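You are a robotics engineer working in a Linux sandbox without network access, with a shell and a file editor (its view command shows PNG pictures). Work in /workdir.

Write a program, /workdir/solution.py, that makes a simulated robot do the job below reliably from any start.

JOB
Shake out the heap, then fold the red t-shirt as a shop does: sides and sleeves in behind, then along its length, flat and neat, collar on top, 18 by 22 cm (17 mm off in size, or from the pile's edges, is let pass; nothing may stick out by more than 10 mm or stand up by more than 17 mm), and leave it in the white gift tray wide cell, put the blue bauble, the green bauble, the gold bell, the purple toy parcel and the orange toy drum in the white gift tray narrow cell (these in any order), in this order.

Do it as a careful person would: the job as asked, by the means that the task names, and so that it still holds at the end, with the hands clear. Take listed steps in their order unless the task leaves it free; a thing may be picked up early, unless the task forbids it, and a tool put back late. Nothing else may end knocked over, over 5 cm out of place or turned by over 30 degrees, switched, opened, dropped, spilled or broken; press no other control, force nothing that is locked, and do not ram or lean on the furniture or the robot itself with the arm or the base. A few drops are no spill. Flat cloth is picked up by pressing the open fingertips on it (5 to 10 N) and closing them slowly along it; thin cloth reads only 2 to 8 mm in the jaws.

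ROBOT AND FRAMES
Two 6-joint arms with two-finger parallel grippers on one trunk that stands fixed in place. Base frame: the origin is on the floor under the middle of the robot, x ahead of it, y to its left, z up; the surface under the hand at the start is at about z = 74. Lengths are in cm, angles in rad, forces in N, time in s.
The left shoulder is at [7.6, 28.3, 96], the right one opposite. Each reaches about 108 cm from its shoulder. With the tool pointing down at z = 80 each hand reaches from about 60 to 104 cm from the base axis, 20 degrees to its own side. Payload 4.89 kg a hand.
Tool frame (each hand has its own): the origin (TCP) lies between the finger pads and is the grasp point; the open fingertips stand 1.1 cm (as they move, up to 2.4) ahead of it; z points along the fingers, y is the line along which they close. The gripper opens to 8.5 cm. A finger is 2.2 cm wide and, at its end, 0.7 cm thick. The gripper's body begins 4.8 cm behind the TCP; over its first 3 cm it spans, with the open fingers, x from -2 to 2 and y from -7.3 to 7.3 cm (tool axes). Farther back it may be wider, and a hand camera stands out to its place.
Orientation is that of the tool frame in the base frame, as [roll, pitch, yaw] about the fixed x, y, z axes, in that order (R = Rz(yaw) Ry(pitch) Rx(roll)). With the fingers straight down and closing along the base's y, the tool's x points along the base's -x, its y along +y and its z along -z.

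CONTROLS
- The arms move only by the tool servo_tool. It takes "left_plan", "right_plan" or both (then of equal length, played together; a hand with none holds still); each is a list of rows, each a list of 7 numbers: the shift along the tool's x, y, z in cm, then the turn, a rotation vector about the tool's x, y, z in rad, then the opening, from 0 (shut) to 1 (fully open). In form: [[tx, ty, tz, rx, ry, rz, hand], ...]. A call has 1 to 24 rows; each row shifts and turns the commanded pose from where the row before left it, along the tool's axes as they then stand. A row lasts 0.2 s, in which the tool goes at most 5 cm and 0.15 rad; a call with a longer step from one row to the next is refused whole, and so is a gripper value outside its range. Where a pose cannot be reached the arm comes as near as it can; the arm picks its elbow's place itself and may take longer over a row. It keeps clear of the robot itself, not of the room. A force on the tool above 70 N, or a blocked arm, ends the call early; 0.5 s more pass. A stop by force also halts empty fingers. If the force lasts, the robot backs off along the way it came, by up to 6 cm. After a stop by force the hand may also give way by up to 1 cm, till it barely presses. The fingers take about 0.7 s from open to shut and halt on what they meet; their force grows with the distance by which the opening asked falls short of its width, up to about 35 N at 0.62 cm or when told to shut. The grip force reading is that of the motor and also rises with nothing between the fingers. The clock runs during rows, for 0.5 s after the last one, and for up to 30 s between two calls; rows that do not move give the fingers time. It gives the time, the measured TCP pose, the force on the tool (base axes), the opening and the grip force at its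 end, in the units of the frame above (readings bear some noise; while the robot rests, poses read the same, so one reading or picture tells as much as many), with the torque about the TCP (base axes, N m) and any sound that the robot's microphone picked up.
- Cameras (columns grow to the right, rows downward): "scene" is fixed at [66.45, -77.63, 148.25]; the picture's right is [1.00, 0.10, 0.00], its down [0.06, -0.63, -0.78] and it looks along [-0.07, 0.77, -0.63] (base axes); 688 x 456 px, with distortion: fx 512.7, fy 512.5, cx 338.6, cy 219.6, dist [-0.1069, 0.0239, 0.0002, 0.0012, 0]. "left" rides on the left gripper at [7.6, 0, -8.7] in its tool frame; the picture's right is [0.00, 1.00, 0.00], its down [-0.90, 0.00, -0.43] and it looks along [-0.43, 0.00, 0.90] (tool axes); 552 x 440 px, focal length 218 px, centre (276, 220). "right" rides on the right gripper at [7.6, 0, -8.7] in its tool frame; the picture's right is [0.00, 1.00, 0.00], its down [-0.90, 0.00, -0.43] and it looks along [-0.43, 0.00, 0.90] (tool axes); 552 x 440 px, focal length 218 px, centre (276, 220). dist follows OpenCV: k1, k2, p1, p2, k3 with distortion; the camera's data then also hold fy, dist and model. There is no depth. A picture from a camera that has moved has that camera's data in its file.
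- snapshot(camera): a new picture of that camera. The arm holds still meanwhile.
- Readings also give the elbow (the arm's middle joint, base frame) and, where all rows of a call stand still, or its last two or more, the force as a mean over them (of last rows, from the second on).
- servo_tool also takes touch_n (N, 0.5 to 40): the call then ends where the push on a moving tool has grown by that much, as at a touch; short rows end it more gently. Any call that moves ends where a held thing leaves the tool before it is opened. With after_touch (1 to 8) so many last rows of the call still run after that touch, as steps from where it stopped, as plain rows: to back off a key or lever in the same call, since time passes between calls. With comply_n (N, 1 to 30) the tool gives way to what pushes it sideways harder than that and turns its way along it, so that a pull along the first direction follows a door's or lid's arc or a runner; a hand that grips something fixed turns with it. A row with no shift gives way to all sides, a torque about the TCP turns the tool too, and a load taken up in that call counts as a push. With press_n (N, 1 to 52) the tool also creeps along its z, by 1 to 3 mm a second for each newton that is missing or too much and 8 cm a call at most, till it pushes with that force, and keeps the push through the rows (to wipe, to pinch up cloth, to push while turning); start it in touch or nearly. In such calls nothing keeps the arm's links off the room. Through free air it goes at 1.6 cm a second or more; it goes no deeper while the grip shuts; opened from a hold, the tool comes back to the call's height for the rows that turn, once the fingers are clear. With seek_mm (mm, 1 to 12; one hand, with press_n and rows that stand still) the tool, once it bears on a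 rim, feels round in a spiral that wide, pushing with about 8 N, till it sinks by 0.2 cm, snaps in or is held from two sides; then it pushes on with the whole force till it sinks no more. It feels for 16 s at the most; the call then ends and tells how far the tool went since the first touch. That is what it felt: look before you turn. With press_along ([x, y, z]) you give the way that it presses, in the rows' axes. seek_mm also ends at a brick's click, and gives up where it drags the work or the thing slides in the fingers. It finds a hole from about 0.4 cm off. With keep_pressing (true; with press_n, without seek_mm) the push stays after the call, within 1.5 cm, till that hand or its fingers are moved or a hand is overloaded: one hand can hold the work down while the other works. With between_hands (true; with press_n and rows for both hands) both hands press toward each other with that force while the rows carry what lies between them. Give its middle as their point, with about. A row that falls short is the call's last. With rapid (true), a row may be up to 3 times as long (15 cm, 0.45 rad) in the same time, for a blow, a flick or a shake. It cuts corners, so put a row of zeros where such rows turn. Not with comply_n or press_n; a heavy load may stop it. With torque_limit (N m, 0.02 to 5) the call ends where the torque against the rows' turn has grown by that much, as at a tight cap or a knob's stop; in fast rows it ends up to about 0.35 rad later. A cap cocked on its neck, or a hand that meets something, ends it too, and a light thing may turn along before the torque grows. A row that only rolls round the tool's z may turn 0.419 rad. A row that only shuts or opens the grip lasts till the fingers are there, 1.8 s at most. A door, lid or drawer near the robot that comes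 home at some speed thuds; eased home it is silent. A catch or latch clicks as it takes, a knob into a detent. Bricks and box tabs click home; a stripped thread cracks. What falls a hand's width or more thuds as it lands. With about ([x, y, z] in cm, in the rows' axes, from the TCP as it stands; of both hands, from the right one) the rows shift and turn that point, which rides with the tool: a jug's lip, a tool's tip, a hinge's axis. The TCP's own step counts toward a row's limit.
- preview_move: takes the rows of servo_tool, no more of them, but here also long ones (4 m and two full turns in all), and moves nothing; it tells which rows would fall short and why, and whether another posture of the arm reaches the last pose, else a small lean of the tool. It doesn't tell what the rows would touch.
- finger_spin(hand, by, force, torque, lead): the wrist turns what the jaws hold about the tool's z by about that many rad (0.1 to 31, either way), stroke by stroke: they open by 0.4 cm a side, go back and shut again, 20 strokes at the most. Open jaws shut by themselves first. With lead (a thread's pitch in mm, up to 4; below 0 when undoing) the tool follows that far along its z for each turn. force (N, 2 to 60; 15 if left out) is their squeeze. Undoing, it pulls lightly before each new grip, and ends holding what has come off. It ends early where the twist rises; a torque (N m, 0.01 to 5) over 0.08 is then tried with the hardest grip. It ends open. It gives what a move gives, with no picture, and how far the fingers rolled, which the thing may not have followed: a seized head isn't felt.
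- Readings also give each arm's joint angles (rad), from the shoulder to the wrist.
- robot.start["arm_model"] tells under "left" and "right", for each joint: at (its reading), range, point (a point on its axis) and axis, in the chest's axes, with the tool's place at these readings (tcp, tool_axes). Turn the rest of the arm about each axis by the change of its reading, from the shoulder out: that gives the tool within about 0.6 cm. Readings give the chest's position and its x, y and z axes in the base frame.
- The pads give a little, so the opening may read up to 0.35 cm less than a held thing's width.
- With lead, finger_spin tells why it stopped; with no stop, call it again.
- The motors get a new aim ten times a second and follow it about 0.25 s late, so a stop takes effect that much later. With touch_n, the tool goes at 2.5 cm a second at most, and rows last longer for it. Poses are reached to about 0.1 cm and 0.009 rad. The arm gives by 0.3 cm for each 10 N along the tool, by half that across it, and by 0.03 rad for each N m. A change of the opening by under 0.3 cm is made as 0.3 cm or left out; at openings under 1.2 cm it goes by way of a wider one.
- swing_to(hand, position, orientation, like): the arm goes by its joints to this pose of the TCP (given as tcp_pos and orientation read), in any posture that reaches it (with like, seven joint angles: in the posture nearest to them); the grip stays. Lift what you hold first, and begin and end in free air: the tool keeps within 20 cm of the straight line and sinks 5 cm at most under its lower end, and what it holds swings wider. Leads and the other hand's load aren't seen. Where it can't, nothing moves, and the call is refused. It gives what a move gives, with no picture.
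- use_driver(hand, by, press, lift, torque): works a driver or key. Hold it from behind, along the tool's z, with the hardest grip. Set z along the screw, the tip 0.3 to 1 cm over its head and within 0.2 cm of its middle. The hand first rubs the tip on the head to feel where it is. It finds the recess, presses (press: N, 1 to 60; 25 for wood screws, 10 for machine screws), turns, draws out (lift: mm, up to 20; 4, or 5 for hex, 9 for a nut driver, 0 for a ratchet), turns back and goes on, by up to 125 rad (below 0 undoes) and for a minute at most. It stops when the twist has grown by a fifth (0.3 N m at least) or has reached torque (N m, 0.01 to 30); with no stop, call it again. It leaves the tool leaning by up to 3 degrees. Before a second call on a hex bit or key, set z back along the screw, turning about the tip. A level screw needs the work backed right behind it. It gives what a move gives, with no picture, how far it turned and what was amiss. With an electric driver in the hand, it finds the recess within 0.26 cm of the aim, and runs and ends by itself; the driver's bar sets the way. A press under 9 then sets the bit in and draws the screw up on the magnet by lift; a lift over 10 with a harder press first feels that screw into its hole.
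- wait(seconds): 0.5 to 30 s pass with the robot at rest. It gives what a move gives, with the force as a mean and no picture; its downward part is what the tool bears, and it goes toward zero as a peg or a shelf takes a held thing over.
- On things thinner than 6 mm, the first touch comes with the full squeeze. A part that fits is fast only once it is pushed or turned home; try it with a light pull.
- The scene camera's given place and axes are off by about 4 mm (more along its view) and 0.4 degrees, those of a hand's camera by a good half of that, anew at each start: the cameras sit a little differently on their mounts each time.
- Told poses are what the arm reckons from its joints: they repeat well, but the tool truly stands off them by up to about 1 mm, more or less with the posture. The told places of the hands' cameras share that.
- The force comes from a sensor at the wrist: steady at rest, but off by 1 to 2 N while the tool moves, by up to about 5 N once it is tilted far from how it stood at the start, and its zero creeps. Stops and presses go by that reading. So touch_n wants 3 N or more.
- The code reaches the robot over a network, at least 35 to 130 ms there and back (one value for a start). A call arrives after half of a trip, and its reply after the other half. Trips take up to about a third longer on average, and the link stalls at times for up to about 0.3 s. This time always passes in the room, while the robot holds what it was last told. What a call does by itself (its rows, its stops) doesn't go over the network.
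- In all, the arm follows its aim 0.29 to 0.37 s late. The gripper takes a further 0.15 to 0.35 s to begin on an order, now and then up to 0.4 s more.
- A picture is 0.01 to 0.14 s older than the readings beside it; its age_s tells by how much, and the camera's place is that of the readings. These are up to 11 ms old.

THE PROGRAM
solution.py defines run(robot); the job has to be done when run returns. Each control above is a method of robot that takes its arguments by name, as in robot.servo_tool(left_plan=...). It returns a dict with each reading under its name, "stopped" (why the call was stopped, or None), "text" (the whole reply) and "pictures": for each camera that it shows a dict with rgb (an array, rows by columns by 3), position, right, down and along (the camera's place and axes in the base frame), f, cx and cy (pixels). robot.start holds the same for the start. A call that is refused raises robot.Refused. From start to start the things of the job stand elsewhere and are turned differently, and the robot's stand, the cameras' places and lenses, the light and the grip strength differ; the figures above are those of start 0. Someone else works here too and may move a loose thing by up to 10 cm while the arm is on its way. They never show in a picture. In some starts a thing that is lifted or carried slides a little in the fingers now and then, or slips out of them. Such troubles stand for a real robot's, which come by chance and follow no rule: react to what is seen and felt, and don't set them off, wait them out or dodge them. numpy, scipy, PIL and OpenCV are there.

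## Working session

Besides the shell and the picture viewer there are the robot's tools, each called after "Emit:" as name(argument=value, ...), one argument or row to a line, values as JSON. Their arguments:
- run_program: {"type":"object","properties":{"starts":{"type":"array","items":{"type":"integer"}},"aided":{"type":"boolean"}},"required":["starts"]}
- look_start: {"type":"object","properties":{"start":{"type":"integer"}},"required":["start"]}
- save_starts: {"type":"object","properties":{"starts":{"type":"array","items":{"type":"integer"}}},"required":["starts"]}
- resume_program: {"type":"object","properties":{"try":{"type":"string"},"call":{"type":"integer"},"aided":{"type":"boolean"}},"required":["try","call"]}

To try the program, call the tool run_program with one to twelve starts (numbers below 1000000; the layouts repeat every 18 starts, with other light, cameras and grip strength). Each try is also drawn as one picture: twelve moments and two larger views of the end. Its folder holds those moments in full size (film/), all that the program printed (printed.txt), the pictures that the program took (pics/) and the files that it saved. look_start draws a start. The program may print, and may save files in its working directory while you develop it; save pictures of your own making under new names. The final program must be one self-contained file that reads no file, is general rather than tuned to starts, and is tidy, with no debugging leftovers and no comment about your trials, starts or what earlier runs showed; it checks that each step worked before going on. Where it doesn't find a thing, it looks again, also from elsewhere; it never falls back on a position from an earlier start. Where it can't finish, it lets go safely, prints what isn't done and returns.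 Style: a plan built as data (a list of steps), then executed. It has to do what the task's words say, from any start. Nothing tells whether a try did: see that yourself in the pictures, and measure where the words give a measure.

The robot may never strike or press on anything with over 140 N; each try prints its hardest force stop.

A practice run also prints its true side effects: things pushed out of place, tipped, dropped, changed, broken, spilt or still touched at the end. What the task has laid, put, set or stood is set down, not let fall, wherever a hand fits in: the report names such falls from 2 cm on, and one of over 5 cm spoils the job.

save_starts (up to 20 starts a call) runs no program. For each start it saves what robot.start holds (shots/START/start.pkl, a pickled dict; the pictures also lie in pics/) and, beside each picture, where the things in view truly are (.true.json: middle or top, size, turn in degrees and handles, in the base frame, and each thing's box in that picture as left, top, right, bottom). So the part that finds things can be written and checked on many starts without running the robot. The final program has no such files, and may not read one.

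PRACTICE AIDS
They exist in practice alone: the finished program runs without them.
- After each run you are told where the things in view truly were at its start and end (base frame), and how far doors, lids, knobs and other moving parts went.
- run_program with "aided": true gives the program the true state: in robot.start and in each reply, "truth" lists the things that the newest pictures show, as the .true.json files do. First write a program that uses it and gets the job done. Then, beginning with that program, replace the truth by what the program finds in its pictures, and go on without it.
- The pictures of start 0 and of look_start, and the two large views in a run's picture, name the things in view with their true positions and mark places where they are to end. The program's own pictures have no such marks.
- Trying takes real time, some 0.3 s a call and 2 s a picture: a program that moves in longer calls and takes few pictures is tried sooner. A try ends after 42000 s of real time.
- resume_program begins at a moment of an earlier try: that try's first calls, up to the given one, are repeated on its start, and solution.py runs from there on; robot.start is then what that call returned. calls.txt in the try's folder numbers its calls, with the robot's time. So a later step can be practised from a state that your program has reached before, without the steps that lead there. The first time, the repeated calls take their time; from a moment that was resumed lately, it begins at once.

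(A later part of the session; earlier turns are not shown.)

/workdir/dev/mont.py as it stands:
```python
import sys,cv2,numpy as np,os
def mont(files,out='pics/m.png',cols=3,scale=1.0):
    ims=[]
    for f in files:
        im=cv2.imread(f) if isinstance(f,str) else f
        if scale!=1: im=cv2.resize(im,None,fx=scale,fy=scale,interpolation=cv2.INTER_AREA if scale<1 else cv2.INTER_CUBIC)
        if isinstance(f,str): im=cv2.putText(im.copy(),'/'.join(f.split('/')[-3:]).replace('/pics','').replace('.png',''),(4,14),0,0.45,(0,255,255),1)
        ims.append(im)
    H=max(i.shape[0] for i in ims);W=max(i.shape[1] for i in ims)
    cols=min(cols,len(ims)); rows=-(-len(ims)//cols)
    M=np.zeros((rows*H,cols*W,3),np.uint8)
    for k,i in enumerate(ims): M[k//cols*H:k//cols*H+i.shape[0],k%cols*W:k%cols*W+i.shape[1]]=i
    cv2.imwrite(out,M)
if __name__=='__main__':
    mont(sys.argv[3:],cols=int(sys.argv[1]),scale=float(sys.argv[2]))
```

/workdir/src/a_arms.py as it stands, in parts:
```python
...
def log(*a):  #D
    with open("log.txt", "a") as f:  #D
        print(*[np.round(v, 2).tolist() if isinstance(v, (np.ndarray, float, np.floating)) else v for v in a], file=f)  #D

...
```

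View /workdir/pics/m.png

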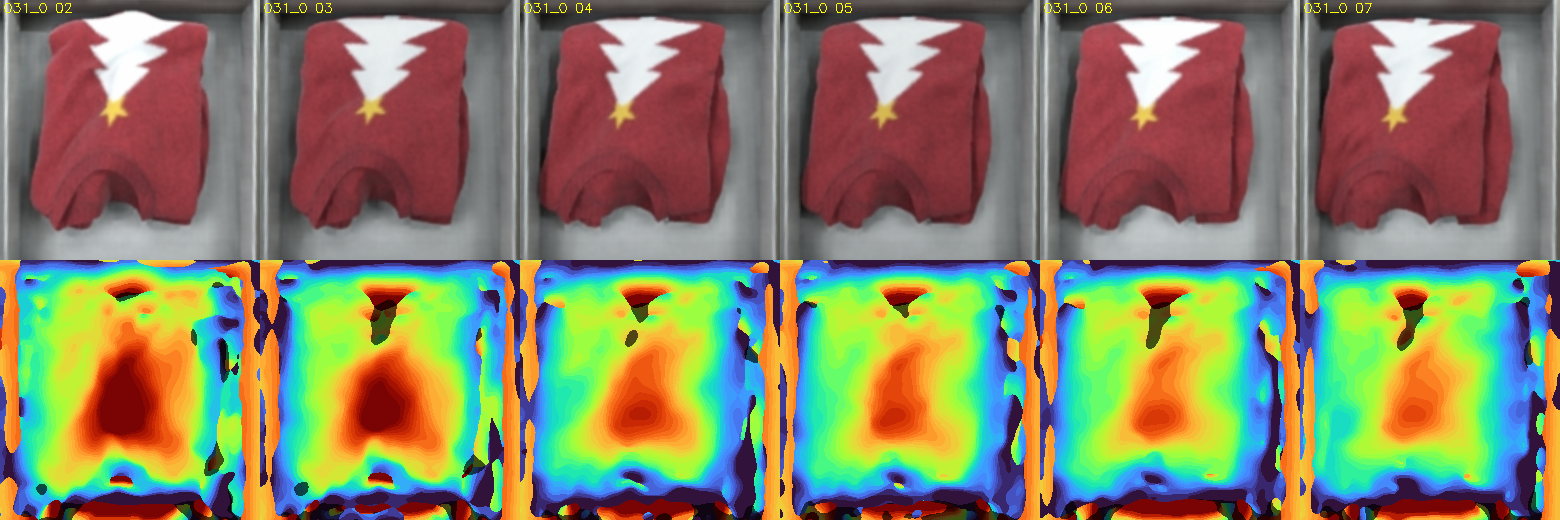

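```bash
cd /workdir && cat > dev/sleeves.py <<'E'
import sys,glob,re,numpy as np
for d in sorted(glob.glob('/workdir/runs/'+sys.argv[1]),key=lambda d:(d.split('/')[-1][:3],int(d.split('start')[1]))):
    T=[l for l in open(d+'/log.txt') if 'TRUE' in l or l.startswith(('lay','fold','pile'))]
    out=[]
    for a,b in zip(T,T[1:]):
        if 'TRUE' in a and 'TRUE' not in b:
            c=np.array(eval(a.split('TRUE')[1].split('neck')[0])); n=np.array(eval(a.split('neck')[1].split('top')[0])); top=a.split('top')[1].split()[0]
            s=np.sign(n[0]-c[:2,0].mean()) if not b.startswith('pile') else np.sign(n[0]-c[2:,0].mean())
            out.append('%s sl %+.1f %+.1f v %.1f %.1f top %s'%(b[:4],s*(c[2,1]-n[1]),s*(c[3,1]-n[1]),s*(n[0]-c[2,0]),s*(n[0]-c[3,0]),top))
    print(d.split('/')[-1].replace('start',''),' | '.join(out[-4:]))
E
python3 dev/sleeves.py '02[67]_*'; python3 - <<'E'
import sys,glob,cv2
sys.path.insert(0,'dev')
from mont import mont
ims=[]
for s in (0,2,4,6,7,8,9,12,13,14,16,17):
    f=sorted(glob.glob(f'runs/027_start{s}/dbg_*'))[-4]
    im=cv2.imread(f)[:, 25:-25]; cv2.putText(im,str(s),(5,15),0,0.5,(0,255,255)); ims.append(im)
mont(ims,cols=6,scale=0.92)
E
```

```text
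026_1 lay  sl -21.1 +15.8 v 7.9 12.9 top 77.4 | fold sl -24.7 -2.4 v 7.7 8.6 top 76.5 | fold sl -3.2 -3.5 v 6.3 9.6 top 77.2 | pile sl +0.5 +0.1 v 5.4 7.8 top 78.2
026_3 lay  sl -17.5 +16.0 v 11.7 10.6 top 77.4 | fold sl -23.0 -1.3 v 10.7 9.0 top 76.7 | fold sl +1.8 -2.1 v 8.6 9.8 top 76.8 | pile sl +1.4 -3.5 v 6.1 8.5 top 77.7
026_5 lay  sl -24.1 +15.7 v 9.6 12.8 top 78.0 | fold sl -24.5 -4.8 v 9.3 7.6 top 76.4 | fold sl +1.3 -6.7 v 6.1 8.5 top 77.2 | pile sl +2.2 -7.7 v 5.0 8.2 top 78.3
026_8 
026_10 lay  sl -19.9 +17.4 v 8.8 12.1 top 77.7 | fold sl -22.6 -2.3 v 10.7 7.9 top 76.6 | fold sl +4.2 -3.8 v 8.4 8.1 top 77.5 | pile sl +3.6 -4.5 v 6.9 6.0 top 79.6
026_11 lay  sl -16.3 +16.0 v 10.0 8.9 top 77.5 | fold sl -23.3 +0.4 v 10.8 9.4 top 77.1 | fold sl +1.4 +0.2 v 5.7 9.6 top 77.3 | pile sl -0.2 -4.8 v 4.1 7.3 top 78.1
026_12 lay  sl -19.8 +14.9 v 10.0 12.1 top 76.8 | lay  sl -18.4 +14.2 v 9.7 12.4 top 76.8 | fold sl -23.2 -3.2 v 9.4 10.0 top 76.6 | fold sl +4.5 -3.7 v 8.4 10.4 top 77.2
026_13 lay  sl -14.6 +16.6 v 12.3 9.9 top 77.3 | lay  sl -19.7 +14.6 v 7.9 9.9 top 77.9
026_14 lay  sl -20.6 +17.1 v 11.7 11.5 top 77.4 | fold sl -24.5 -3.1 v 8.8 6.0 top 76.5 | fold sl +1.2 -5.1 v 6.5 6.6 top 77.4 | pile sl +2.0 +0.0 v 6.0 5.0 top 78.6
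026_15 lay  sl -23.2 +14.5 v 8.4 10.9 top 77.7 | fold sl -24.6 -5.1 v 7.2 7.7 top 76.8 | fold sl +1.4 -6.5 v 5.8 7.3 top 77.5 | pile sl +1.0 +0.1 v 4.9 6.8 top 78.2
026_16 lay  sl -16.2 +20.9 v 9.9 13.2 top 77.2 | fold sl -24.1 -2.2 v 9.6 7.2 top 77.1 | fold sl +3.5 -4.0 v 4.3 8.4 top 77.6 | pile sl +2.4 -5.1 v 4.3 8.4 top 78.7
026_17 
027_0 lay  sl -15.2 +16.4 v 10.4 8.9 top 76.7 | fold sl -19.6 -2.6 v 11.4 9.7 top 76.9 | fold sl +2.6 -2.0 v 6.1 9.7 top 77.5 | pile sl +2.5 -2.7 v 4.4 5.3 top 79.2
027_2 lay  sl -14.2 +18.5 v 8.5 10.6 top 77.2 | fold sl -17.2 +0.8 v 9.4 7.1 top 77.0 | fold sl +1.8 -3.6 v 5.4 7.4 top 77.3 | pile sl +1.7 -1.3 v 4.6 4.7 top 79.3
027_4 lay  sl -20.0 +19.8 v 11.9 12.6 top 77.8 | fold sl +7.1 +24.3 v 8.0 9.6 top 76.5 | fold sl +7.6 -2.2 v 8.3 5.6 top 78.0 | pile sl +6.5 -1.8 v 6.7 4.3 top 79.3
027_6 lay  sl -16.9 +19.2 v 10.8 11.7 top 77.0 | fold sl -22.1 -0.7 v 10.9 7.7 top 76.5 | fold sl +1.5 -0.8 v 6.3 7.6 top 77.0 | pile sl +1.4 +1.8 v 5.8 8.7 top 78.9
027_7 lay  sl -18.0 +17.0 v 10.5 11.1 top 76.9 | fold sl -24.1 +3.9 v 9.2 10.6 top 76.8 | fold sl +0.2 +2.2 v 5.4 10.6 top 77.5 | pile sl +0.5 -2.7 v 3.0 7.1 top 79.8
027_8 lay  sl -14.4 +15.1 v 11.3 10.7 top 77.7 | fold sl -16.7 -0.8 v 11.1 6.3 top 76.8 | fold sl +2.3 -3.6 v 6.4 6.6 top 77.1 | pile sl +2.9 -3.4 v 5.3 6.0 top 78.4
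027_9 lay  sl -21.0 +16.9 v 11.5 13.8 top 77.4 | fold sl -24.4 -0.4 v 9.4 12.0 top 76.2 | fold sl +2.3 -0.8 v 5.6 12.0 top 77.2 | pile sl +2.3 -2.4 v 5.4 6.7 top 78.7
027_12 lay  sl -23.9 +14.5 v 9.6 10.8 top 76.9 | fold sl -25.2 -6.3 v 7.8 9.3 top 76.4 | fold sl +2.6 -8.4 v 6.0 9.9 top 76.9 | pile sl +3.0 -4.3 v 5.3 6.7 top 78.6
027_13 lay  sl -15.9 +17.2 v 10.2 10.1 top 78.7 | fold sl -24.8 -5.1 v 8.4 7.1 top 77.5 | fold sl +3.1 -6.2 v 6.2 8.0 top 78.5 | pile sl +3.2 -7.0 v 5.8 6.5 top 79.4
027_14 lay  sl -19.1 +16.3 v 11.5 9.5 top 77.2 | fold sl -22.7 +0.1 v 9.9 8.2 top 76.5 | fold sl +3.2 -0.3 v 6.4 8.1 top 77.2 | pile sl +2.5 -0.8 v 4.9 6.8 top 78.6
027_16 lay  sl -18.1 +16.4 v 10.3 10.8 top 76.9 | fold sl -24.7 -6.2 v 8.4 7.4 top 76.3 | fold sl +0.9 -6.7 v 6.2 7.7 top 76.4 | pile sl +2.8 -4.4 v 4.1 4.5 top 78.8
027_17 lay  sl -16.4 +18.3 v 9.9 9.9 top 76.8 | fold sl -23.9 -3.3 v 8.9 7.3 top 76.4 | fold sl +5.6 -3.2 v 5.7 6.6 top 76.8 | pile sl +4.9 +1.6 v 5.5 5.6 top 79.1
```

View /workdir/pics/m.png

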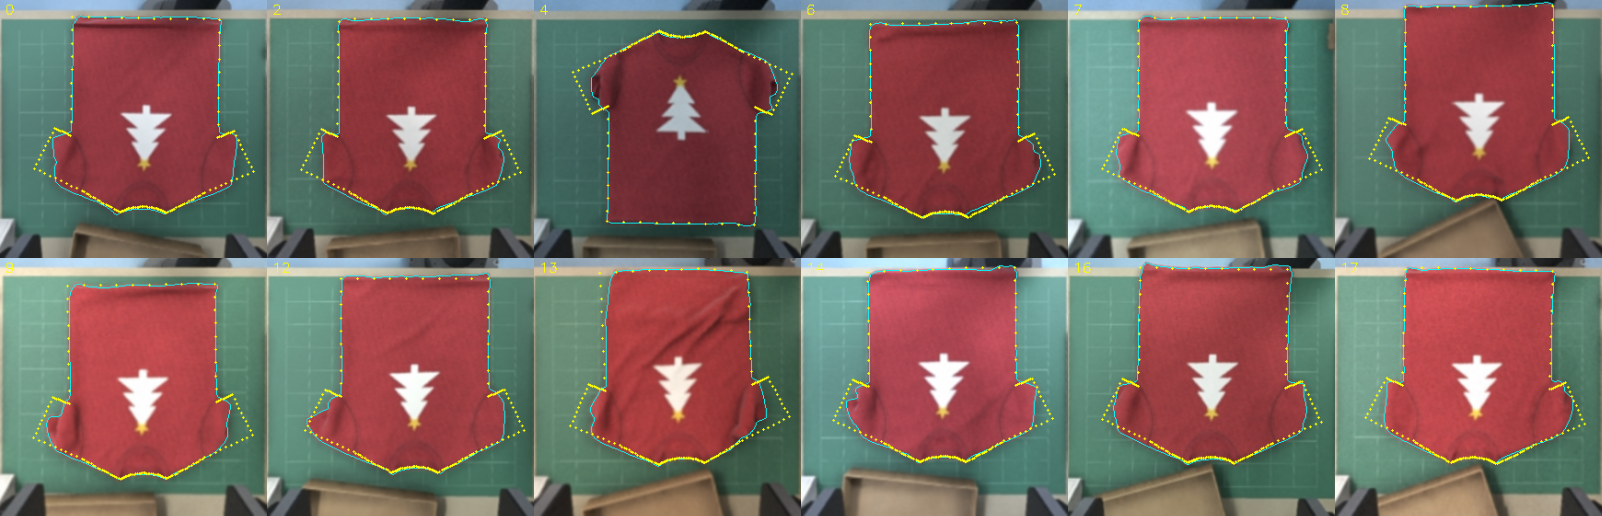

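```bash
cd /workdir; ls; ls runs | tail -30; wc -l src/*.py; cat src/a_arms.py
```

```text
dev
pics
runs
shots
solution.py
src
start0
025_start31
025_start34
026_start1
026_start10
026_start11
026_start12
026_start13
026_start14
026_start15
026_start16
026_start17
026_start3
026_start5
026_start8
027_start0
027_start12
027_start13
027_start14
027_start16
027_start17
027_start2
027_start4
027_start6
027_start7
027_start8
027_start9
028_start0
029_start14
030_start0
031_start0
  216 src/a_arms.py
  383 src/b_see.py
  408 src/c_cloth.py
  203 src/d_trinkets.py
   13 src/dbg.py
    3 src/p_full.py
   21 src/p_trink.py
   44 src/x_hang.py
  122 src/x_last.py
   28 src/x_prev.py
   53 src/z_main.py
 1494 total
"""Spread and fold the red t-shirt, lay it in the gift tray's wide cell, and fill the narrow cell.

Lengths are in cm, angles in rad, forces in N; places are in the base frame.
"""
from collections import Counter, namedtuple
from contextlib import suppress

import cv2
import numpy as np
from scipy import ndimage, optimize
from scipy.spatial.transform import Rotation
import time  #D
T0 = time.time()  #D
def log(*a):  #D
    with open("log.txt", "a") as f:  #D
        print(*[np.round(v, 2).tolist() if isinstance(v, (np.ndarray, float, np.floating)) else v for v in a], file=f)  #D

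HANDS = ("left", "right")
TABLE = 74.0
JAW = 8.5                   # widest opening
FINGERTIP = 2.4             # how far the shut fingertips stand ahead of the TCP
EMPTY = 0.08                # shut jaws that read less than this hold nothing
ARM_BASE = {"left": np.array([6.0, 42.0, 96.0]), "right": np.array([6.0, -42.0, 96.0])}
ARM_SPAN = 80.0             # usable length of upper arm plus forearm
AHEAD, LEFT = np.array([1.0, 0.0]), np.array([0.0, 1.0])


class Trouble(Exception):
    """A step did not work; the message says what was seen or felt."""


class Untidy(Trouble):
    """A step was carried out, but its result is not as neat as it should be."""


# ------------------------------------------------------------------ geometry

def unit(v):
    return np.asarray(v, float) / max(np.linalg.norm(v), 1e-9)


def normal(v):
    return np.array([-v[1], v[0]])


def heading(angle):
    return np.array([np.cos(angle), np.sin(angle)])


def bearing(v):
    return float(np.arctan2(v[1], v[0]))


def turn(vector):
    return Rotation.from_rotvec(vector).as_matrix()


def fingers_down(yaw=0.0, pitch=0.0):
    """Tool orientation. At yaw 0 the jaws close along y and the camera is on the robot's side;
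    a positive pitch swings the fingertips away from the camera."""
    return turn([0, 0, yaw]) @ np.diag([-1.0, 1.0, -1.0]) @ turn([0, -pitch, 0])


def fingertip(axes):
    """From the TCP to the lowest edge of the fingertips."""
    return FINGERTIP * axes[..., 2] - 1.1 * np.clip(axes[..., 2, :1] / 0.3, -1, 1) * axes[..., 0]


def tcp_over(spot, height, axes):
    """The TCP that brings the fingertips `height` above `spot` on the table."""
    return np.array([spot[0], spot[1], TABLE + height]) - fingertip(axes)


def strain(hand, spot, height, choices):
    """For each orientation: by how much it would overstretch the arm, cramp it, or dip the hand's body."""
    fingers = choices[..., 2]
    wrist = tcp_over(spot, height, choices) - 24.2 * fingers
    distance = {h: np.linalg.norm((wrist - ARM_BASE[h])[:, :2], axis=1) for h in HANDS}
    wrist = wrist - ARM_BASE[hand]
    offset = np.sign(ARM_BASE[hand][1]) * np.arcsin(np.minimum(1, 13.4 / distance[hand]))
    plane = np.arctan2(wrist[:, 1], wrist[:, 0]) + offset
    out = np.stack([np.cos(plane), np.sin(plane), 0 * plane], 1)
    back = np.cross(fingers, np.cross((0, 0, 1), out))
    joint = wrist - 10.0 * back / np.maximum(np.linalg.norm(back, axis=1, keepdims=True), 1e-6)
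    faults = [np.hypot((joint * out).sum(1), joint[:, 2]) - ARM_SPAN,
              30 * (np.arccos(-fingers[:, 2].clip(-1, 1)) - min(1.3, 0.62 + 0.07 * height)),
              *((32 if h == hand else 38) - distance[h] for h in HANDS)]
    return np.maximum(faults, 0).sum(0)


LEANS = np.mgrid[-43:44, -43:44].reshape(2, -1).T * 0.03
LEAN_TURNS = turn(LEANS @ np.array([[0, -1, 0], [1, 0, 0]]))


def within_reach(hand, spot, height, axes, hinge=(0, 0)):
    """The pose over `spot`, leaning no more than the arm needs (about `hinge` if that will do)."""
    choices = LEAN_TURNS @ axes
    best = choices[np.argmin(strain(hand, spot, height, choices) + (LEANS ** 2).sum(1) + 2 * (LEANS @ hinge) ** 2)]
    return tcp_over(spot, height, best), best


def square_on(hand, spot, yaw, pitch):
    """The yaw and pitch nearest to these with which the arm can set both fingertips down on `spot`."""
    changes = np.mgrid[-10:11, -16:17].reshape(2, -1).T * 0.05
    choices = np.array([fingers_down(*angles) for angles in changes + (yaw, pitch)])
    return changes[np.argmin(strain(hand, spot, 3.0, choices) + changes ** 2 @ (2, 1))] + (yaw, pitch)


# ------------------------------------------------------------------ the arms

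class Arms:
    """Moves the hands along waypoints (tcp, axes, opening); what is left out or None stays as it is."""

    def __init__(self, robot):
        self.robot = robot
        self.reading = robot.start
        self.asked = {h: min(JAW, self.opening(h)) for h in HANDS}
        self.holding = set()

    def tcp(self, hand):
        return np.array(self.reading[hand + "_tcp_pos"], float)

    def axes(self, hand):
        return Rotation.from_euler("xyz", self.reading[hand + "_orientation"]).as_matrix()

    def spot(self, hand):
        return (self.tcp(hand) + fingertip(self.axes(hand)))[:2]

    def height(self, hand):
        return (self.tcp(hand) + fingertip(self.axes(hand)))[2] - TABLE

    def opening(self, hand):
        return self.reading[hand + "_opening"]

    def picture(self, camera):
        return self.robot.snapshot(camera=camera)["pictures"][camera]

    def say(self, tag):  #D
        r = self.reading  #D
        log("  ", tag, "t=%.0f/%.0f" % (r["clock"], time.time() - T0), *["%s%s F%s o=%.2f g=%.0f" % (h[0], np.round(r[h + "_tcp_pos"], 1).tolist(), np.round(r[h + "_contact_force"]).astype(int).tolist(), r[h + "_opening"], r[h + "_grip_force"]) for h in HANDS])  #D
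    def truth(self, name="red t-shirt"):  #D
        for t in self.robot.snapshot(camera="scene").get("truth", []) or []:  #D
            if t["name"] == name:  #D
                log("     TRUE", t["own_corners"], "neck", t["neck"], "top", t["top_z"], "open", t["lies_open"], "corners", t["corners"], "c", t["centre"])  #D

    @staticmethod
    def plans(rows):
        return {h + "_plan": [[*map(float, row[:6]), float(np.clip(row[6] / JAW, 0, 1))] for row in rows[h]]
                for h in rows}

    def send(self, rows, **options):
        """One call of the servo; raises Trouble when something held is lost."""
        try:
            self.reading = self.robot.servo_tool(**self.plans(rows), **options)
        except self.robot.Refused as refusal:
            raise Trouble(f"a move was refused: {refusal}") from None
        self.asked.update({h: rows[h][-1][6] for h in rows})
        if self.reading["stopped"] and "as much as was asked" not in self.reading["stopped"]: log("   STOP", self.reading["stopped"][:120])  #D
        lost = [h for h in self.holding if self.opening(h) < EMPTY]
        self.holding -= set(lost)
        if lost:
            self.say("lost")  #D
            raise Trouble(f"the {lost[0]} hand lost what it held")

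    def track(self, ways, step, swing):
        """Cuts the hands' waypoints into equally many poses, each one row from the one before."""
        poses = {h: [(self.tcp(h), self.axes(h), self.asked[h])] for h in ways}
        for goals in zip(*ways.values()):
            legs = {}
            for h, goal in zip(ways, goals):
                here = poses[h][-1]
                there = [old if new is None else new for old, new in zip(here, (*goal, None, None))]
                legs[h] = (here, np.asarray(there[0], float) - here[0],
                           Rotation.from_matrix(here[1].T @ there[1]).as_rotvec(), there[2] - here[2])
            count = max(max(np.linalg.norm(shift) / step, np.linalg.norm(twist) / swing, 1)
                        for _, shift, twist, _ in legs.values())
            for share in np.linspace(0, 1, int(np.ceil(count)) + 1)[1:]:
                for h, (here, shift, twist, widen) in legs.items():
                    poses[h].append((here[0] + shift * share, here[1] @ turn(twist * share), here[2] + widen * share))
        return poses

    @staticmethod
    def rows(poses):
        return [[*(a[1].T @ (b[0] - a[0])), *Rotation.from_matrix(a[1].T @ b[1]).as_rotvec(), b[2]]
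                for a, b in zip(poses, poses[1:])]

    def reaches(self, ways):
        """Whether the arms can follow these waypoints; nothing moves."""
        rows = {h: self.rows(poses) for h, poses in self.track(ways, np.inf, np.inf).items()}
        try:
            answer = self.robot.preview_move(**self.plans(rows))["text"]
        except self.robot.Refused:
            log("   PREVIEW refused")  #D
            return False
        if "fall short" in answer: log("   PREVIEW", answer[:260].replace("\n", " | "))  #D
        return "fall short" not in answer

    def move(self, ways, step=4.6, swing=0.135, **options):
        """Runs the waypoints of one or both hands together. With touch_n it tells whether it touched."""
        poses = self.track(ways, step, swing)
        last = len(next(iter(poses.values()))) - 1
        for first in range(0, last, 24):
            end = min(first + 24, last)
            self.send({h: self.rows(poses[h][first:end + 1]) for h in poses}, **options)
            if "touch_n" in options and self.reading["stopped"]:
                return True
            for h in poses:
                miss = np.linalg.norm(self.tcp(h) - poses[h][end][0])
                if miss > 1.5:
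                    self.say("SHORT"); log("     want", *[poses[k][end][0] for k in poses], [l[:200] for l in self.reading["text"].split("\n") if "reach" in l or "block" in l])  #D
                    raise Trouble(f"the {h} hand stopped {miss:.0f} cm short ({self.reading['stopped'] or 'out of reach'})")
        return False

    def set_jaws(self, openings, **options):
        self.holding -= {h for h, width in openings.items() if width > self.opening(h)}
        self.send({h: [[0] * 6 + [width]] for h, width in openings.items()}, **options)
```

```bash
cd /workdir; cat src/c_cloth.py
```

```text
# ------------------------------------------------------------------ the workplace

class Workplace(Arms):
    """The arms at the table: knows where the mat and the tray are, and how to get a view."""

    def __init__(self, robot):
        super().__init__(robot)
        self.mat = self.tray = None

    def raised(self, hand):
        """The hand's pose, lifted clear of the things on the table."""
        return within_reach(hand, self.spot(hand), max(self.height(hand), 9.0), self.axes(hand))

    def go(self, poses):
        """Takes empty hands to these poses, opening them on the way."""
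        ways = {h: [self.raised(h), (*pose, JAW)] for h, pose in poses.items()
                if np.linalg.norm(self.tcp(h) - pose[0]) > 0.5 or not np.allclose(self.axes(h), pose[1], atol=0.03)}
        if ways:
            self.move(ways)

    def rest_pose(self, hand):
        if hand == "left":
            return (*(self.mat.centre + (6, 47)), 104), fingers_down(0, -0.3)
        return (*(self.mat.centre + (-2, -6)), 106), fingers_down()

    def parked(self):
        """A pose of the left hand that leaves the tray to the right one."""
        return (58, self.tray.centre[1] + 42, 112), fingers_down()

    def view_from(self, hand, tcp, axes):
        """Takes a picture from this pose, with the other hand at rest unless it holds something."""
        self.go({h: (tcp, axes) if h == hand else self.rest_pose(h) for h in HANDS if h not in self.holding})
        return self.picture(hand)

    def find_mat(self):
        """Looks over the right half of the table, and again from over the mat if it was not all in view."""
        spots = [np.array(spot, float) for spot in ((62, -30), (55, -10), (55, -50), (55, 10))]
        for _ in range(6):
            spot = spots.pop(0)
            self.go({"right": ((*spot, 122), fingers_down(0, -0.2)),
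                     "left": ((58, spot[1] + 50, 112), fingers_down(0, -0.2))})
            try:
                self.mat = Mat(Chart(self.picture("right"), spot, (45, 60), height=0))
            except Trouble:
                spots.append(spot)
                continue
            log("mat", self.mat.near, self.mat.far, self.mat.right, self.mat.left, self.mat.whole)  #D
            if self.mat.whole or np.linalg.norm(self.mat.centre + (6, 0) - spot) < 4:
                return
            spots.insert(0, self.mat.centre + (6, 0))
        raise Trouble("the green mat was not found")

    def find_tray(self):
        """Looks for the tray to the left of the mat; returns the picture that shows it."""
        tcp, axes = self.rest_pose("left")
        for shift in ((0, 0, 0), (0, 0, 12), (10, 10, 8), (-6, 14, 8), (4, -10, 8)):
            picture = self.view_from("left", np.add(tcp, shift), axes)
            try:
                self.tray = Tray(picture, np.add(tcp, shift)[:2] - (5, 0))
                log("tray", self.tray.pose, self.tray.score, self.tray.shown)  #D
                return picture
            except Trouble:
                continue
        raise Trouble("the gift tray was not found")

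    def see_shirt(self):
        """The shirt as it lies on the mat."""
        middle = np.array([self.mat.near + 24, self.mat.centre[1]])
        for shift in ((7, 0), (10, 12), (4, -12)):
            picture = self.view_from("right", (*(middle + shift), 117), fingers_down(0, -0.22))
            self.truth()  #D
            try:
                return Shirt(Chart(picture, middle, (34, 42)), self.mat)
            except Trouble:
                continue
        raise Trouble("the shirt is not on the mat")

    def see_pile(self):
        """The shirt as it lies in the tray."""
        picture = self.find_tray()
        self.truth()  #D
        return Shirt(Chart(picture, self.tray.wide, (24, 24), height=1.8), self.tray)


# ------------------------------------------------------------------ the shirt

# Where to pinch, the line along which the fingers close, the way to shift if they close empty,
# the turn about the vertical after lifting, and the (spot, height) path that must be in reach afterwards.
Grip = namedtuple("Grip", "spot closing inward twist path", defaults=(0.0, ()))

STRIP_WIDTHS = np.array([17.3, 16.1])   # at the shoulders and the hem: the side folds give when the strip is lifted
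TOP_SHARE = 0.475           # the strip is picked up this far down from the collar
# Held by two corners: how far the shirt hangs down, and how far apart the hands may go.
HOLDS = {"diagonal": (31, 49.0), "sleeves": (31, 45.5), "hem": (40, 30.2)}
# A side fold as (inward from the fold line, height): up until the flap hangs, then out so that it trails.
SHOULDER_PATH = [(3, 5), (8, 11), (14.5, 17.5), (16.5, 17.5), (16.5, 14), (13, 11.5), (10, 9), (5.5, 5.2), (2.5, 3)]
HEM_PATH = [(2, 4), (6, 8), (11, 12.5), (13, 13), (13, 11), (11, 8.5), (10, 6.5), (5.5, 5.2), (2.5, 3)]
# The last fold as (from the cell's middle toward the fold, height): both halves touch down, then trail.
TRAY_PATH = [(-9, 22.5), (-12, 22.2), (-11.5, 20.5), (-8, 17.8), (0, 11.5), (7, 5.5), (8.6, 2.0)]


class Folder:
    """The steps that concern the shirt. Each checks its result and raises Trouble if that is not right."""

    def __init__(self, work):
        self.work = work
        self.grasp = {}             # the hands at work on the cloth, and the orientation each tries to keep
        self.drape = None           # the shirt as it was last laid down
        self.lay = None             # its edges, once it lies flat

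    # ---- handling cloth

    @staticmethod
    def stance(hand, grip, pitch):
        """The hand's orientation for the pinch and for carrying, with its camera turned from the other hand."""
        usual = (-0.4 if hand == "left" else 0.4) - grip.twist / 2
        yaw, lean = square_on(hand, grip.spot, usual + (bearing(grip.closing) - usual) % np.pi - np.pi / 2, pitch)
        return fingers_down(yaw, lean), fingers_down(yaw + grip.twist, pitch)

    def choose(self, options, pitch):
        """The first of the options (hand -> Grip) that the arms can reach, and their stances for it."""
        for grips in options:
            stances = {h: self.stance(h, grip, pitch) for h, grip in grips.items()}
            ways = {h: [self.work.raised(h)] + [(tcp_over(grips[h].spot, height, axes), axes) for height in (8, 0.3)]
                    for h, (axes, _) in stances.items()}
            onward = self.along({h: grip.path for h, grip in grips.items()}, {h: stances[h][1] for h in grips})
            if self.work.reaches({h: ways[h] + onward[h] for h in grips}):
                return grips, stances
        raise Trouble("the cloth is out of reach")

    def pinch(self, options, width=2.5, force=6.0, pitch=0.0):
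        """Presses the open fingertips on the cloth and closes them; returns the option that was taken."""
        work = self.work
        grips, stances = self.choose(options, pitch)
        self.grasp.update({h: stances[h][1] for h in grips})
        for attempt in range(3):
            poses = {h: (grip.spot + 0.8 * attempt * grip.inward, stances[h][0])
                     for h, grip in grips.items() if h not in work.holding}
            work.move({h: [work.raised(h), (tcp_over(spot, 13 if len(grips) == 1 else 8, axes), axes, width), (tcp_over(spot, 5.2, axes),)]
                       for h, (spot, axes) in poses.items()})
            work.move({h: [(tcp_over(spot, -1.2, axes),)] for h, (spot, axes) in poses.items()}, step=0.5, touch_n=4)
            work.set_jaws({h: 0 for h in poses}, press_n=force + attempt)
            work.say("pinch")  #D
            work.holding |= {h for h in poses if work.opening(h) > EMPTY}
            if work.holding >= set(grips):
                return grips
        raise Trouble("the fingers closed without cloth")

    @staticmethod
    def along(paths, grasp):
        """Poses for paths of (spot, height). The hands lean where their reach needs it,
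        and apart where one works behind the other, so that the arms pass each other."""
        ways = {h: [] for h in paths}
        for points in zip(*paths.values()):
            hinge = unit(np.subtract(points[0][0], points[-1][0]))
            for h, (spot, height) in zip(paths, points):
                splay = 0.6 * hinge[0] ** 2 * min(1, height / 9) * (-1 if h == "left" else 1)
                ways[h].append(within_reach(h, spot, height, turn([splay, 0, 0]) @ grasp[h], hinge))
        return ways

    def carry(self, paths, step=4.3):
        """Takes the fingertips along paths of (spot, height)."""
        work = self.work
        points = {h: np.array([[*spot, height] for spot, height in [(work.spot(h), work.height(h)), *path]])
                  for h, path in paths.items()}
        counts = np.ceil(np.max([np.linalg.norm(np.diff(p, axis=0), axis=1) for p in points.values()], 0) / step + 1e-6)
        shares = np.concatenate([leg + np.arange(1, n + 1) / n for leg, n in enumerate(counts)])
        points = {h: np.array([np.interp(shares, np.arange(len(p)), c) for c in p.T]).T for h, p in points.items()}
        work.move(self.along({h: [(row[:2], row[2]) for row in p] for h, p in points.items()}, self.grasp), step=4.9)

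    def carry_level(self, path, span, step=4.3):
        """Carries with `span` from the right hand to the left; the path is that of their middle."""
        self.carry({h: [(spot + side * span / 2, height) for spot, height in path] for h, side in zip(HANDS, (1, -1))}, step)

    def span(self):
        return self.work.spot("left") - self.work.spot("right")

    def shake(self, stroke=7.0):
        work = self.work
        work.send({h: [[*(work.axes(h).T @ (0, 0, way * stroke)), 0, 0, 0, 0] for way in (-1, 1) * 3] + [[0] * 7]
                   for h in work.holding}, rapid=True)

    def tighten(self, most):
        """Moves the hands apart bit by bit until the cloth between them is just taut, or they are `most` apart."""
        work, pulls = self.work, []
        while True:
            pulls.append((work.reading["right_contact_force"][1] - work.reading["left_contact_force"][1]) / 2)
            gain = min(1.7, most - np.linalg.norm(self.span()))
            if gain < 0.3 or pulls[-1] > np.median(pulls[:3]) + 1.2:
                log("     pulls", np.array(pulls))  #D
                work.say("taut")  #D
                return
            work.move({h: [(work.tcp(h) + (0, side * gain / 2, 0),)] for h, side in zip(HANDS, (1, -1))})

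    def release(self, width=2.4):
        if self.grasp:
            self.work.set_jaws({h: width for h in self.grasp})
        self.grasp = {}

    def let_go(self):
        """Lowers onto the mat whatever cloth is still held, and opens the hands."""
        work = self.work
        for _ in range(2):
            if not (work.holding and self.grasp):
                break
            middle, goal = np.mean([work.spot(h) for h in self.grasp], 0), work.mat.centre + (0, 8)
            path = [(goal, 3)] if work.mat.covers(middle, 5.0) else [(middle, 48), (goal, 48), (goal, 3)]
            try:
                self.carry({h: [(spot + work.spot(h) - middle, height) for spot, height in path] for h in self.grasp})
                break
            except Trouble:
                continue
        self.release(3.0)

    # ---- shaking out and spreading

    def shake_out(self):
        """Hangs the shirt from one tip and shakes it, takes the end that hung lowest too, and lays it down."""
        work, mat = self.work, self.work.mat
        try:
            shirt, lift = work.see_shirt(), 14
        except Trouble:
            shirt, lift = work.see_pile(), 56
            work.go({"left": work.parked()})
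        tips = shirt.tips()
        if self.drape:
            tips.sort(key=lambda tip: -tip[1] @ self.drape.trail)
        self.drape = None
        self.pinch(({"right": grip} for grip in self.tip_grips(shirt, tips)), width=3.0)
        lane = mat.near + 18
        self.carry({"right": [(work.spot("right"), lift), ((lane, mat.centre[1] + 8), max(lift, 45)), ((lane, mat.left - 8), 58)]})
        self.shake()
        work.truth()  #D
        self.carry({"right": [((lane, mat.left - 9), 52), ((lane, mat.right + 3), 9)]})
        picture = work.view_from("left", (lane, mat.left - 5, 104), fingers_down(-np.pi / 2, 0.2))
        shirt = Shirt(Chart(picture, (lane, mat.left - 16), (24, 24)), mat)
        tip = shirt.points[np.argmax(np.linalg.norm(shirt.points - work.spot("right"), axis=1))]
        way = unit(tip - shirt.points[np.linalg.norm(shirt.points - tip, axis=1) < 5].mean(0))
        log("end", tip, way)  #D
        self.pinch(({"left": grip} for grip in self.tip_grips(shirt, [(tip, way), (tip, LEFT)])), width=3.0)
        self.lay_out(-1, *HOLDS["diagonal"])

    @staticmethod
    def tip_grips(shirt, tips):
        for tip, way in tips:
            try:
                yield Grip(shirt.purchase(tip, way, normal(way), 2.4), normal(way), -way)
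            except Trouble:
                continue

    def corner_grips(self, kind):
        """The ways to share both hem corners or both sleeve tips between the hands; none if they do not lie free."""
        shirt, options = self.drape.shirt, []
        corners = sorted(self.drape.corners(kind), key=lambda corner: corner[0] @ (0.5, -1))
        for pair in (corners, corners[::-1]) if corners else ():
            along = unit(pair[0][0] - pair[1][0])
            twist, grips = bearing(along[::-1]), {}
            with suppress(Trouble):
                for hand, (near, way) in zip(HANDS, pair):
                    closing = normal(along if kind == "hem" else way)
                    grips[hand] = Grip(shirt.purchase(near, way, closing, 2.5) - 0.5 * way, closing, -way, twist)
                if abs(twist) < 2.2:
                    options.append(grips)
        return options

    def lay_out(self, trail, hang, most):
        """Stretches the shirt between both hands, shakes it, and draws it over the mat so that it trails flat."""
        work, mat = self.work, self.work.mat
        apart = min(np.linalg.norm(self.span()), most) - 1.5
        middle = np.array([mat.near + (12 if trail < 0 else 26), mat.centre[1]])
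        self.carry({h: [(work.spot(h) + 0.08 * (middle - work.spot(h)), 12), (middle + side * apart / 2 * LEFT, 44)]
                    for h, side in zip(HANDS, (1, -1))})
        self.shake()
        self.tighten(most)
        apart, depth = np.linalg.norm(self.span()) - 0.2, hang + 4
        spare = np.clip((mat.far - mat.near - depth) / 2, -2.5, 3)
        low = np.clip(56 - depth / 2, mat.near + spare, max(mat.near + spare, mat.far - depth - 1))
        end = low + 2 if trail > 0 else low + depth - 3
        start = np.clip(end + trail * (hang + 2), mat.near + 0.5, mat.far - 1.5)
        lane = min(mat.centre[1] + 3, mat.left - 5 - apart / 2)
        self.carry_level([(np.array([x, lane]), height) for x, height in (
            (start, hang + 7), (start, hang + 3), (start - trail, hang + 0.5), (start - 4.5 * trail, hang - 2.3),
            (end + 3 * trail, 3.8), (end, 1.6))], apart * LEFT)
        work.say("laid")  #D
        self.release(2.6)
        self.drape = drape = Drape(work.see_shirt(), np.array([end - 1.5 * trail, lane]), trail * AHEAD)
        log("drape t=%.0f apart" % work.reading["clock"], apart, "trail", trail, "match", drape.match, drape.fit, "flat", drape.flat, "print", drape.shirt.print_area, [k for k in CORNERS if drape.corners(k)])  #D
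        DEBUG(drape)  #D

    def lies_ready(self):
        """Whether the shirt lies flat, straight and face up."""
        drape = self.drape
        if not (drape.flat and drape.match > 0.87 and drape.shirt.star is not None):
            return False
        self.lay = lay = Lay(drape.shirt, drape.place(np.array([0, LENGTH])) - drape.place(np.zeros(2))).straightened()
        log("lay len", lay.length, "collar err", lay.collar_error, "widths", lay.width(0.55), lay.width(0.9), "down", lay.down, "neck off", lay.neck - (lay.side(1, 0.6) + lay.side(-1, 0.6)) / 2, "star v", lay.star - lay.collar)  #D
        return (abs(lay.down[0]) > 0.97 and lay.length > LENGTH - 1.0 and lay.collar_error < 0.45
                and min(lay.width(0.55), lay.width(0.9)) > BODY_WIDTH - 2.8)

    def spread(self):
        """Takes the shirt by better corners and lays it down again until it lies flat and face up."""
        turned = False
        for _ in range(7):
            drape = self.drape
            if self.lies_ready():
                return
            face_down = not turned and drape.shirt.print_area < 1.5 and not drape.covered(PRINT_FOOT)
            kinds = [kind for kind in (("sleeves", "hem") if face_down else ("hem", "sleeves")) if self.corner_grips(kind)]
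            if drape.match < 0.84 or not kinds:
                raise Trouble("no pair of corners lies free")
            turned = face_down and len(kinds) == 2
            log("round", kinds[0], "turn" * turned)  #D
            self.pinch(self.corner_grips(kinds[0]))
            side = np.sign((self.work.spot("left") - drape.shirt.centre) @ normal(self.span()))
            self.drape = None
            self.lay_out(-side if turned else side, *HOLDS[kinds[0]])
        raise Trouble("the shirt will not lie flat")

    # ---- folding

    @staticmethod
    def fold_options(ends, out, drag):
        """Ways to share a side fold between the hands; `drag` draws the shirt outward as well."""
        for before in sorted({max(0.0, drag - 4), drag}):
            grips = []
            for spot, path, inward in sorted(ends, key=lambda end: end[0][0]):
                path = [(0, 2.0), *path, (0, 1.6), (before - drag, 1.0)]
                grips.append(Grip(spot, out, inward, path=[(spot + (before - d) * out, height) for d, height in path]))
            yield dict(zip(HANDS, grips))
            yield dict(zip(HANDS, grips[::-1]))

    def fold_side(self, name):
        """Lifts the shirt along one fold line and lays it back so that the side and sleeve trail under it."""
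        work, lay, first = self.work, self.lay, name == "left"
        self.drape = None
        side = np.sign(normal(lay.down)[1]) * (1 if first else -1)
        if first:
            shoulder, hem = np.array([lay.neck, (lay.side(1, 1) + lay.side(-1, 1)) / 2]) + side * STRIP_WIDTHS / 2
        else:
            shoulder, hem = np.array([lay.side(-side, 0), lay.side(-side, 1)]) + side * STRIP_WIDTHS
        ends = [(lay.place(shoulder, lay.top(shoulder) + 2.0), SHOULDER_PATH, lay.down),
                (lay.place(hem, lay.bottom(hem) - 2.2), HEM_PATH, -lay.down)]
        drag = max(5.0, min(-16.0, work.mat.left - 8) - ends[0][0][1]) if first else 0.0
        grips = self.pinch(self.fold_options(ends, side * normal(lay.down), drag), width=3.0)
        self.carry({h: [(spot + work.spot(h) - grip.spot, height) for spot, height in grip.path]
                    for h, grip in grips.items()}, step=3.5)
        self.release()
        self.lay = lay = Lay(work.see_shirt(), lay.down)
        edge, widths = lay.edge(side, 0.09, 0.96), [lay.width(share) for share in (0.1, 0.3, 0.5, 0.7, 0.9)]
        crooked = np.ptp(edge - np.polyval(np.polyfit(range(len(edge)), edge, 1), range(len(edge))))
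        off_centre = abs(side * (lay.side(side, 0.3) - lay.neck) - STRIP_WIDTHS[0] / 2)
        log("fold t=%.0f" % work.reading["clock"], name, "edge range", np.ptp(edge), crooked, "widths", *widths, "neck to edge", side * (lay.side(side, 0.3) - lay.neck), "len", lay.length, lay.collar_error, "star v", lay.star - lay.collar)  #D
        DEBUG(lay)  #D
        if crooked > 1.5 or off_centre > 1.4 or abs(lay.length - LENGTH - 1) > 2.2:
            raise Untidy("the fold is not straight")
        if not first and np.abs(np.subtract(widths, STRIP_WIDTHS.mean())).max() > 1.2:
            raise Untidy(f"the strip is {min(widths):.1f} to {max(widths):.1f} cm wide")

    def fold_into_tray(self):
        """Picks the strip up at half its length and draws it into the wide cell, the hem half underneath."""
        work, lay = self.work, self.lay
        work.find_tray()
        way, side = np.sign(lay.down[0]), np.sign(normal(lay.down)[1])
        twist = bearing(work.tray.along) - bearing(way * lay.down)
        self.pinch([{h: Grip(lay.place(lay.side(s, 0.5) - s * 4.3, lay.collar + TOP_SHARE * lay.length), lay.down, np.zeros(2), twist)
                     for h, s in zip(HANDS, (side, -side))}], width=7.0, force=8.0, pitch=0.4)
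        apart, middle = np.linalg.norm(self.span()) + 0.2, work.spot("right") + self.span() / 2
        self.carry_level([(middle, 14), (middle, 31), (work.tray.wide - 9 * way * work.tray.along, 31)], apart * normal(work.tray.along))
        try:
            moved = Tray(work.picture("left"), work.tray.centre)
            log("tray again", moved.pose, moved.score, moved.shown)  #D
            if np.linalg.norm(moved.wide - work.tray.wide) > 1.2:
                work.tray = moved
        except Trouble:
            print("The cloth hides the tray; going by the look just before.")
        onward, across = way * work.tray.along, normal(work.tray.along)
        self.carry_level([(work.tray.wide + x * onward, height) for x, height in [(-9, 28), *TRAY_PATH]], apart * across, step=3.0)
        work.say("laid")  #D
        self.release()
        self.pat([work.tray.wide + 9.5 * onward + y * across for y in (-6.5, 0, 6.5)])
        self.check_pile()

    def pat(self, spots):
        """Presses the fold down where it stood up between the fingers."""
        work, axes = self.work, fingers_down()
        work.move({h: [(work.tcp(h) + (0, 0, 8),)] for h in HANDS})
        work.go({"right": work.rest_pose("right")})
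        for spot in spots:
            work.move({"left": [(tcp_over(work.spot("left"), 7, work.axes("left")),), (tcp_over(spot, 7, axes), axes, 2.0),
                                (tcp_over(spot, 5, axes),)]})
            work.move({"left": [(tcp_over(spot, 0.3, axes),)]}, step=0.5, touch_n=6)
        work.move({"left": [(tcp_over(work.spot("left"), 9, axes),)]})

    def check_pile(self):
        """Measures the folded shirt in the tray."""
        shirt = self.work.see_pile()
        if shirt.star is None or self.work.tray.holds(1, shirt.points, -0.3).mean() < 0.99:
            raise Trouble("the shirt does not lie face up in the wide cell")
        box = cv2.boxPoints(cv2.minAreaRect(shirt.points.astype(np.float32)))
        lay = Lay(shirt, max(box[1] - box[0], box[2] - box[1], key=np.linalg.norm))
        length, widths = lay.last - lay.first, [lay.width(share) for share in (0.15, 0.3, 0.5, 0.7, 0.85)]
        width = np.ptp(shirt.points @ normal(lay.down))
        log("pile t=%.0f len" % self.work.reading["clock"], length, "width", width, "widths", *widths, "star u", lay.neck, "axis", lay.down)  #D
        DEBUG(lay)  #D
        if abs(length - 22) > 1.5 or width > 19.6 or min(widths) < 16.0 or abs(lay.neck) > 1.5:
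            raise Untidy(f"the pile measures {min(widths):.1f} to {width:.1f} by {length:.1f} cm")
```

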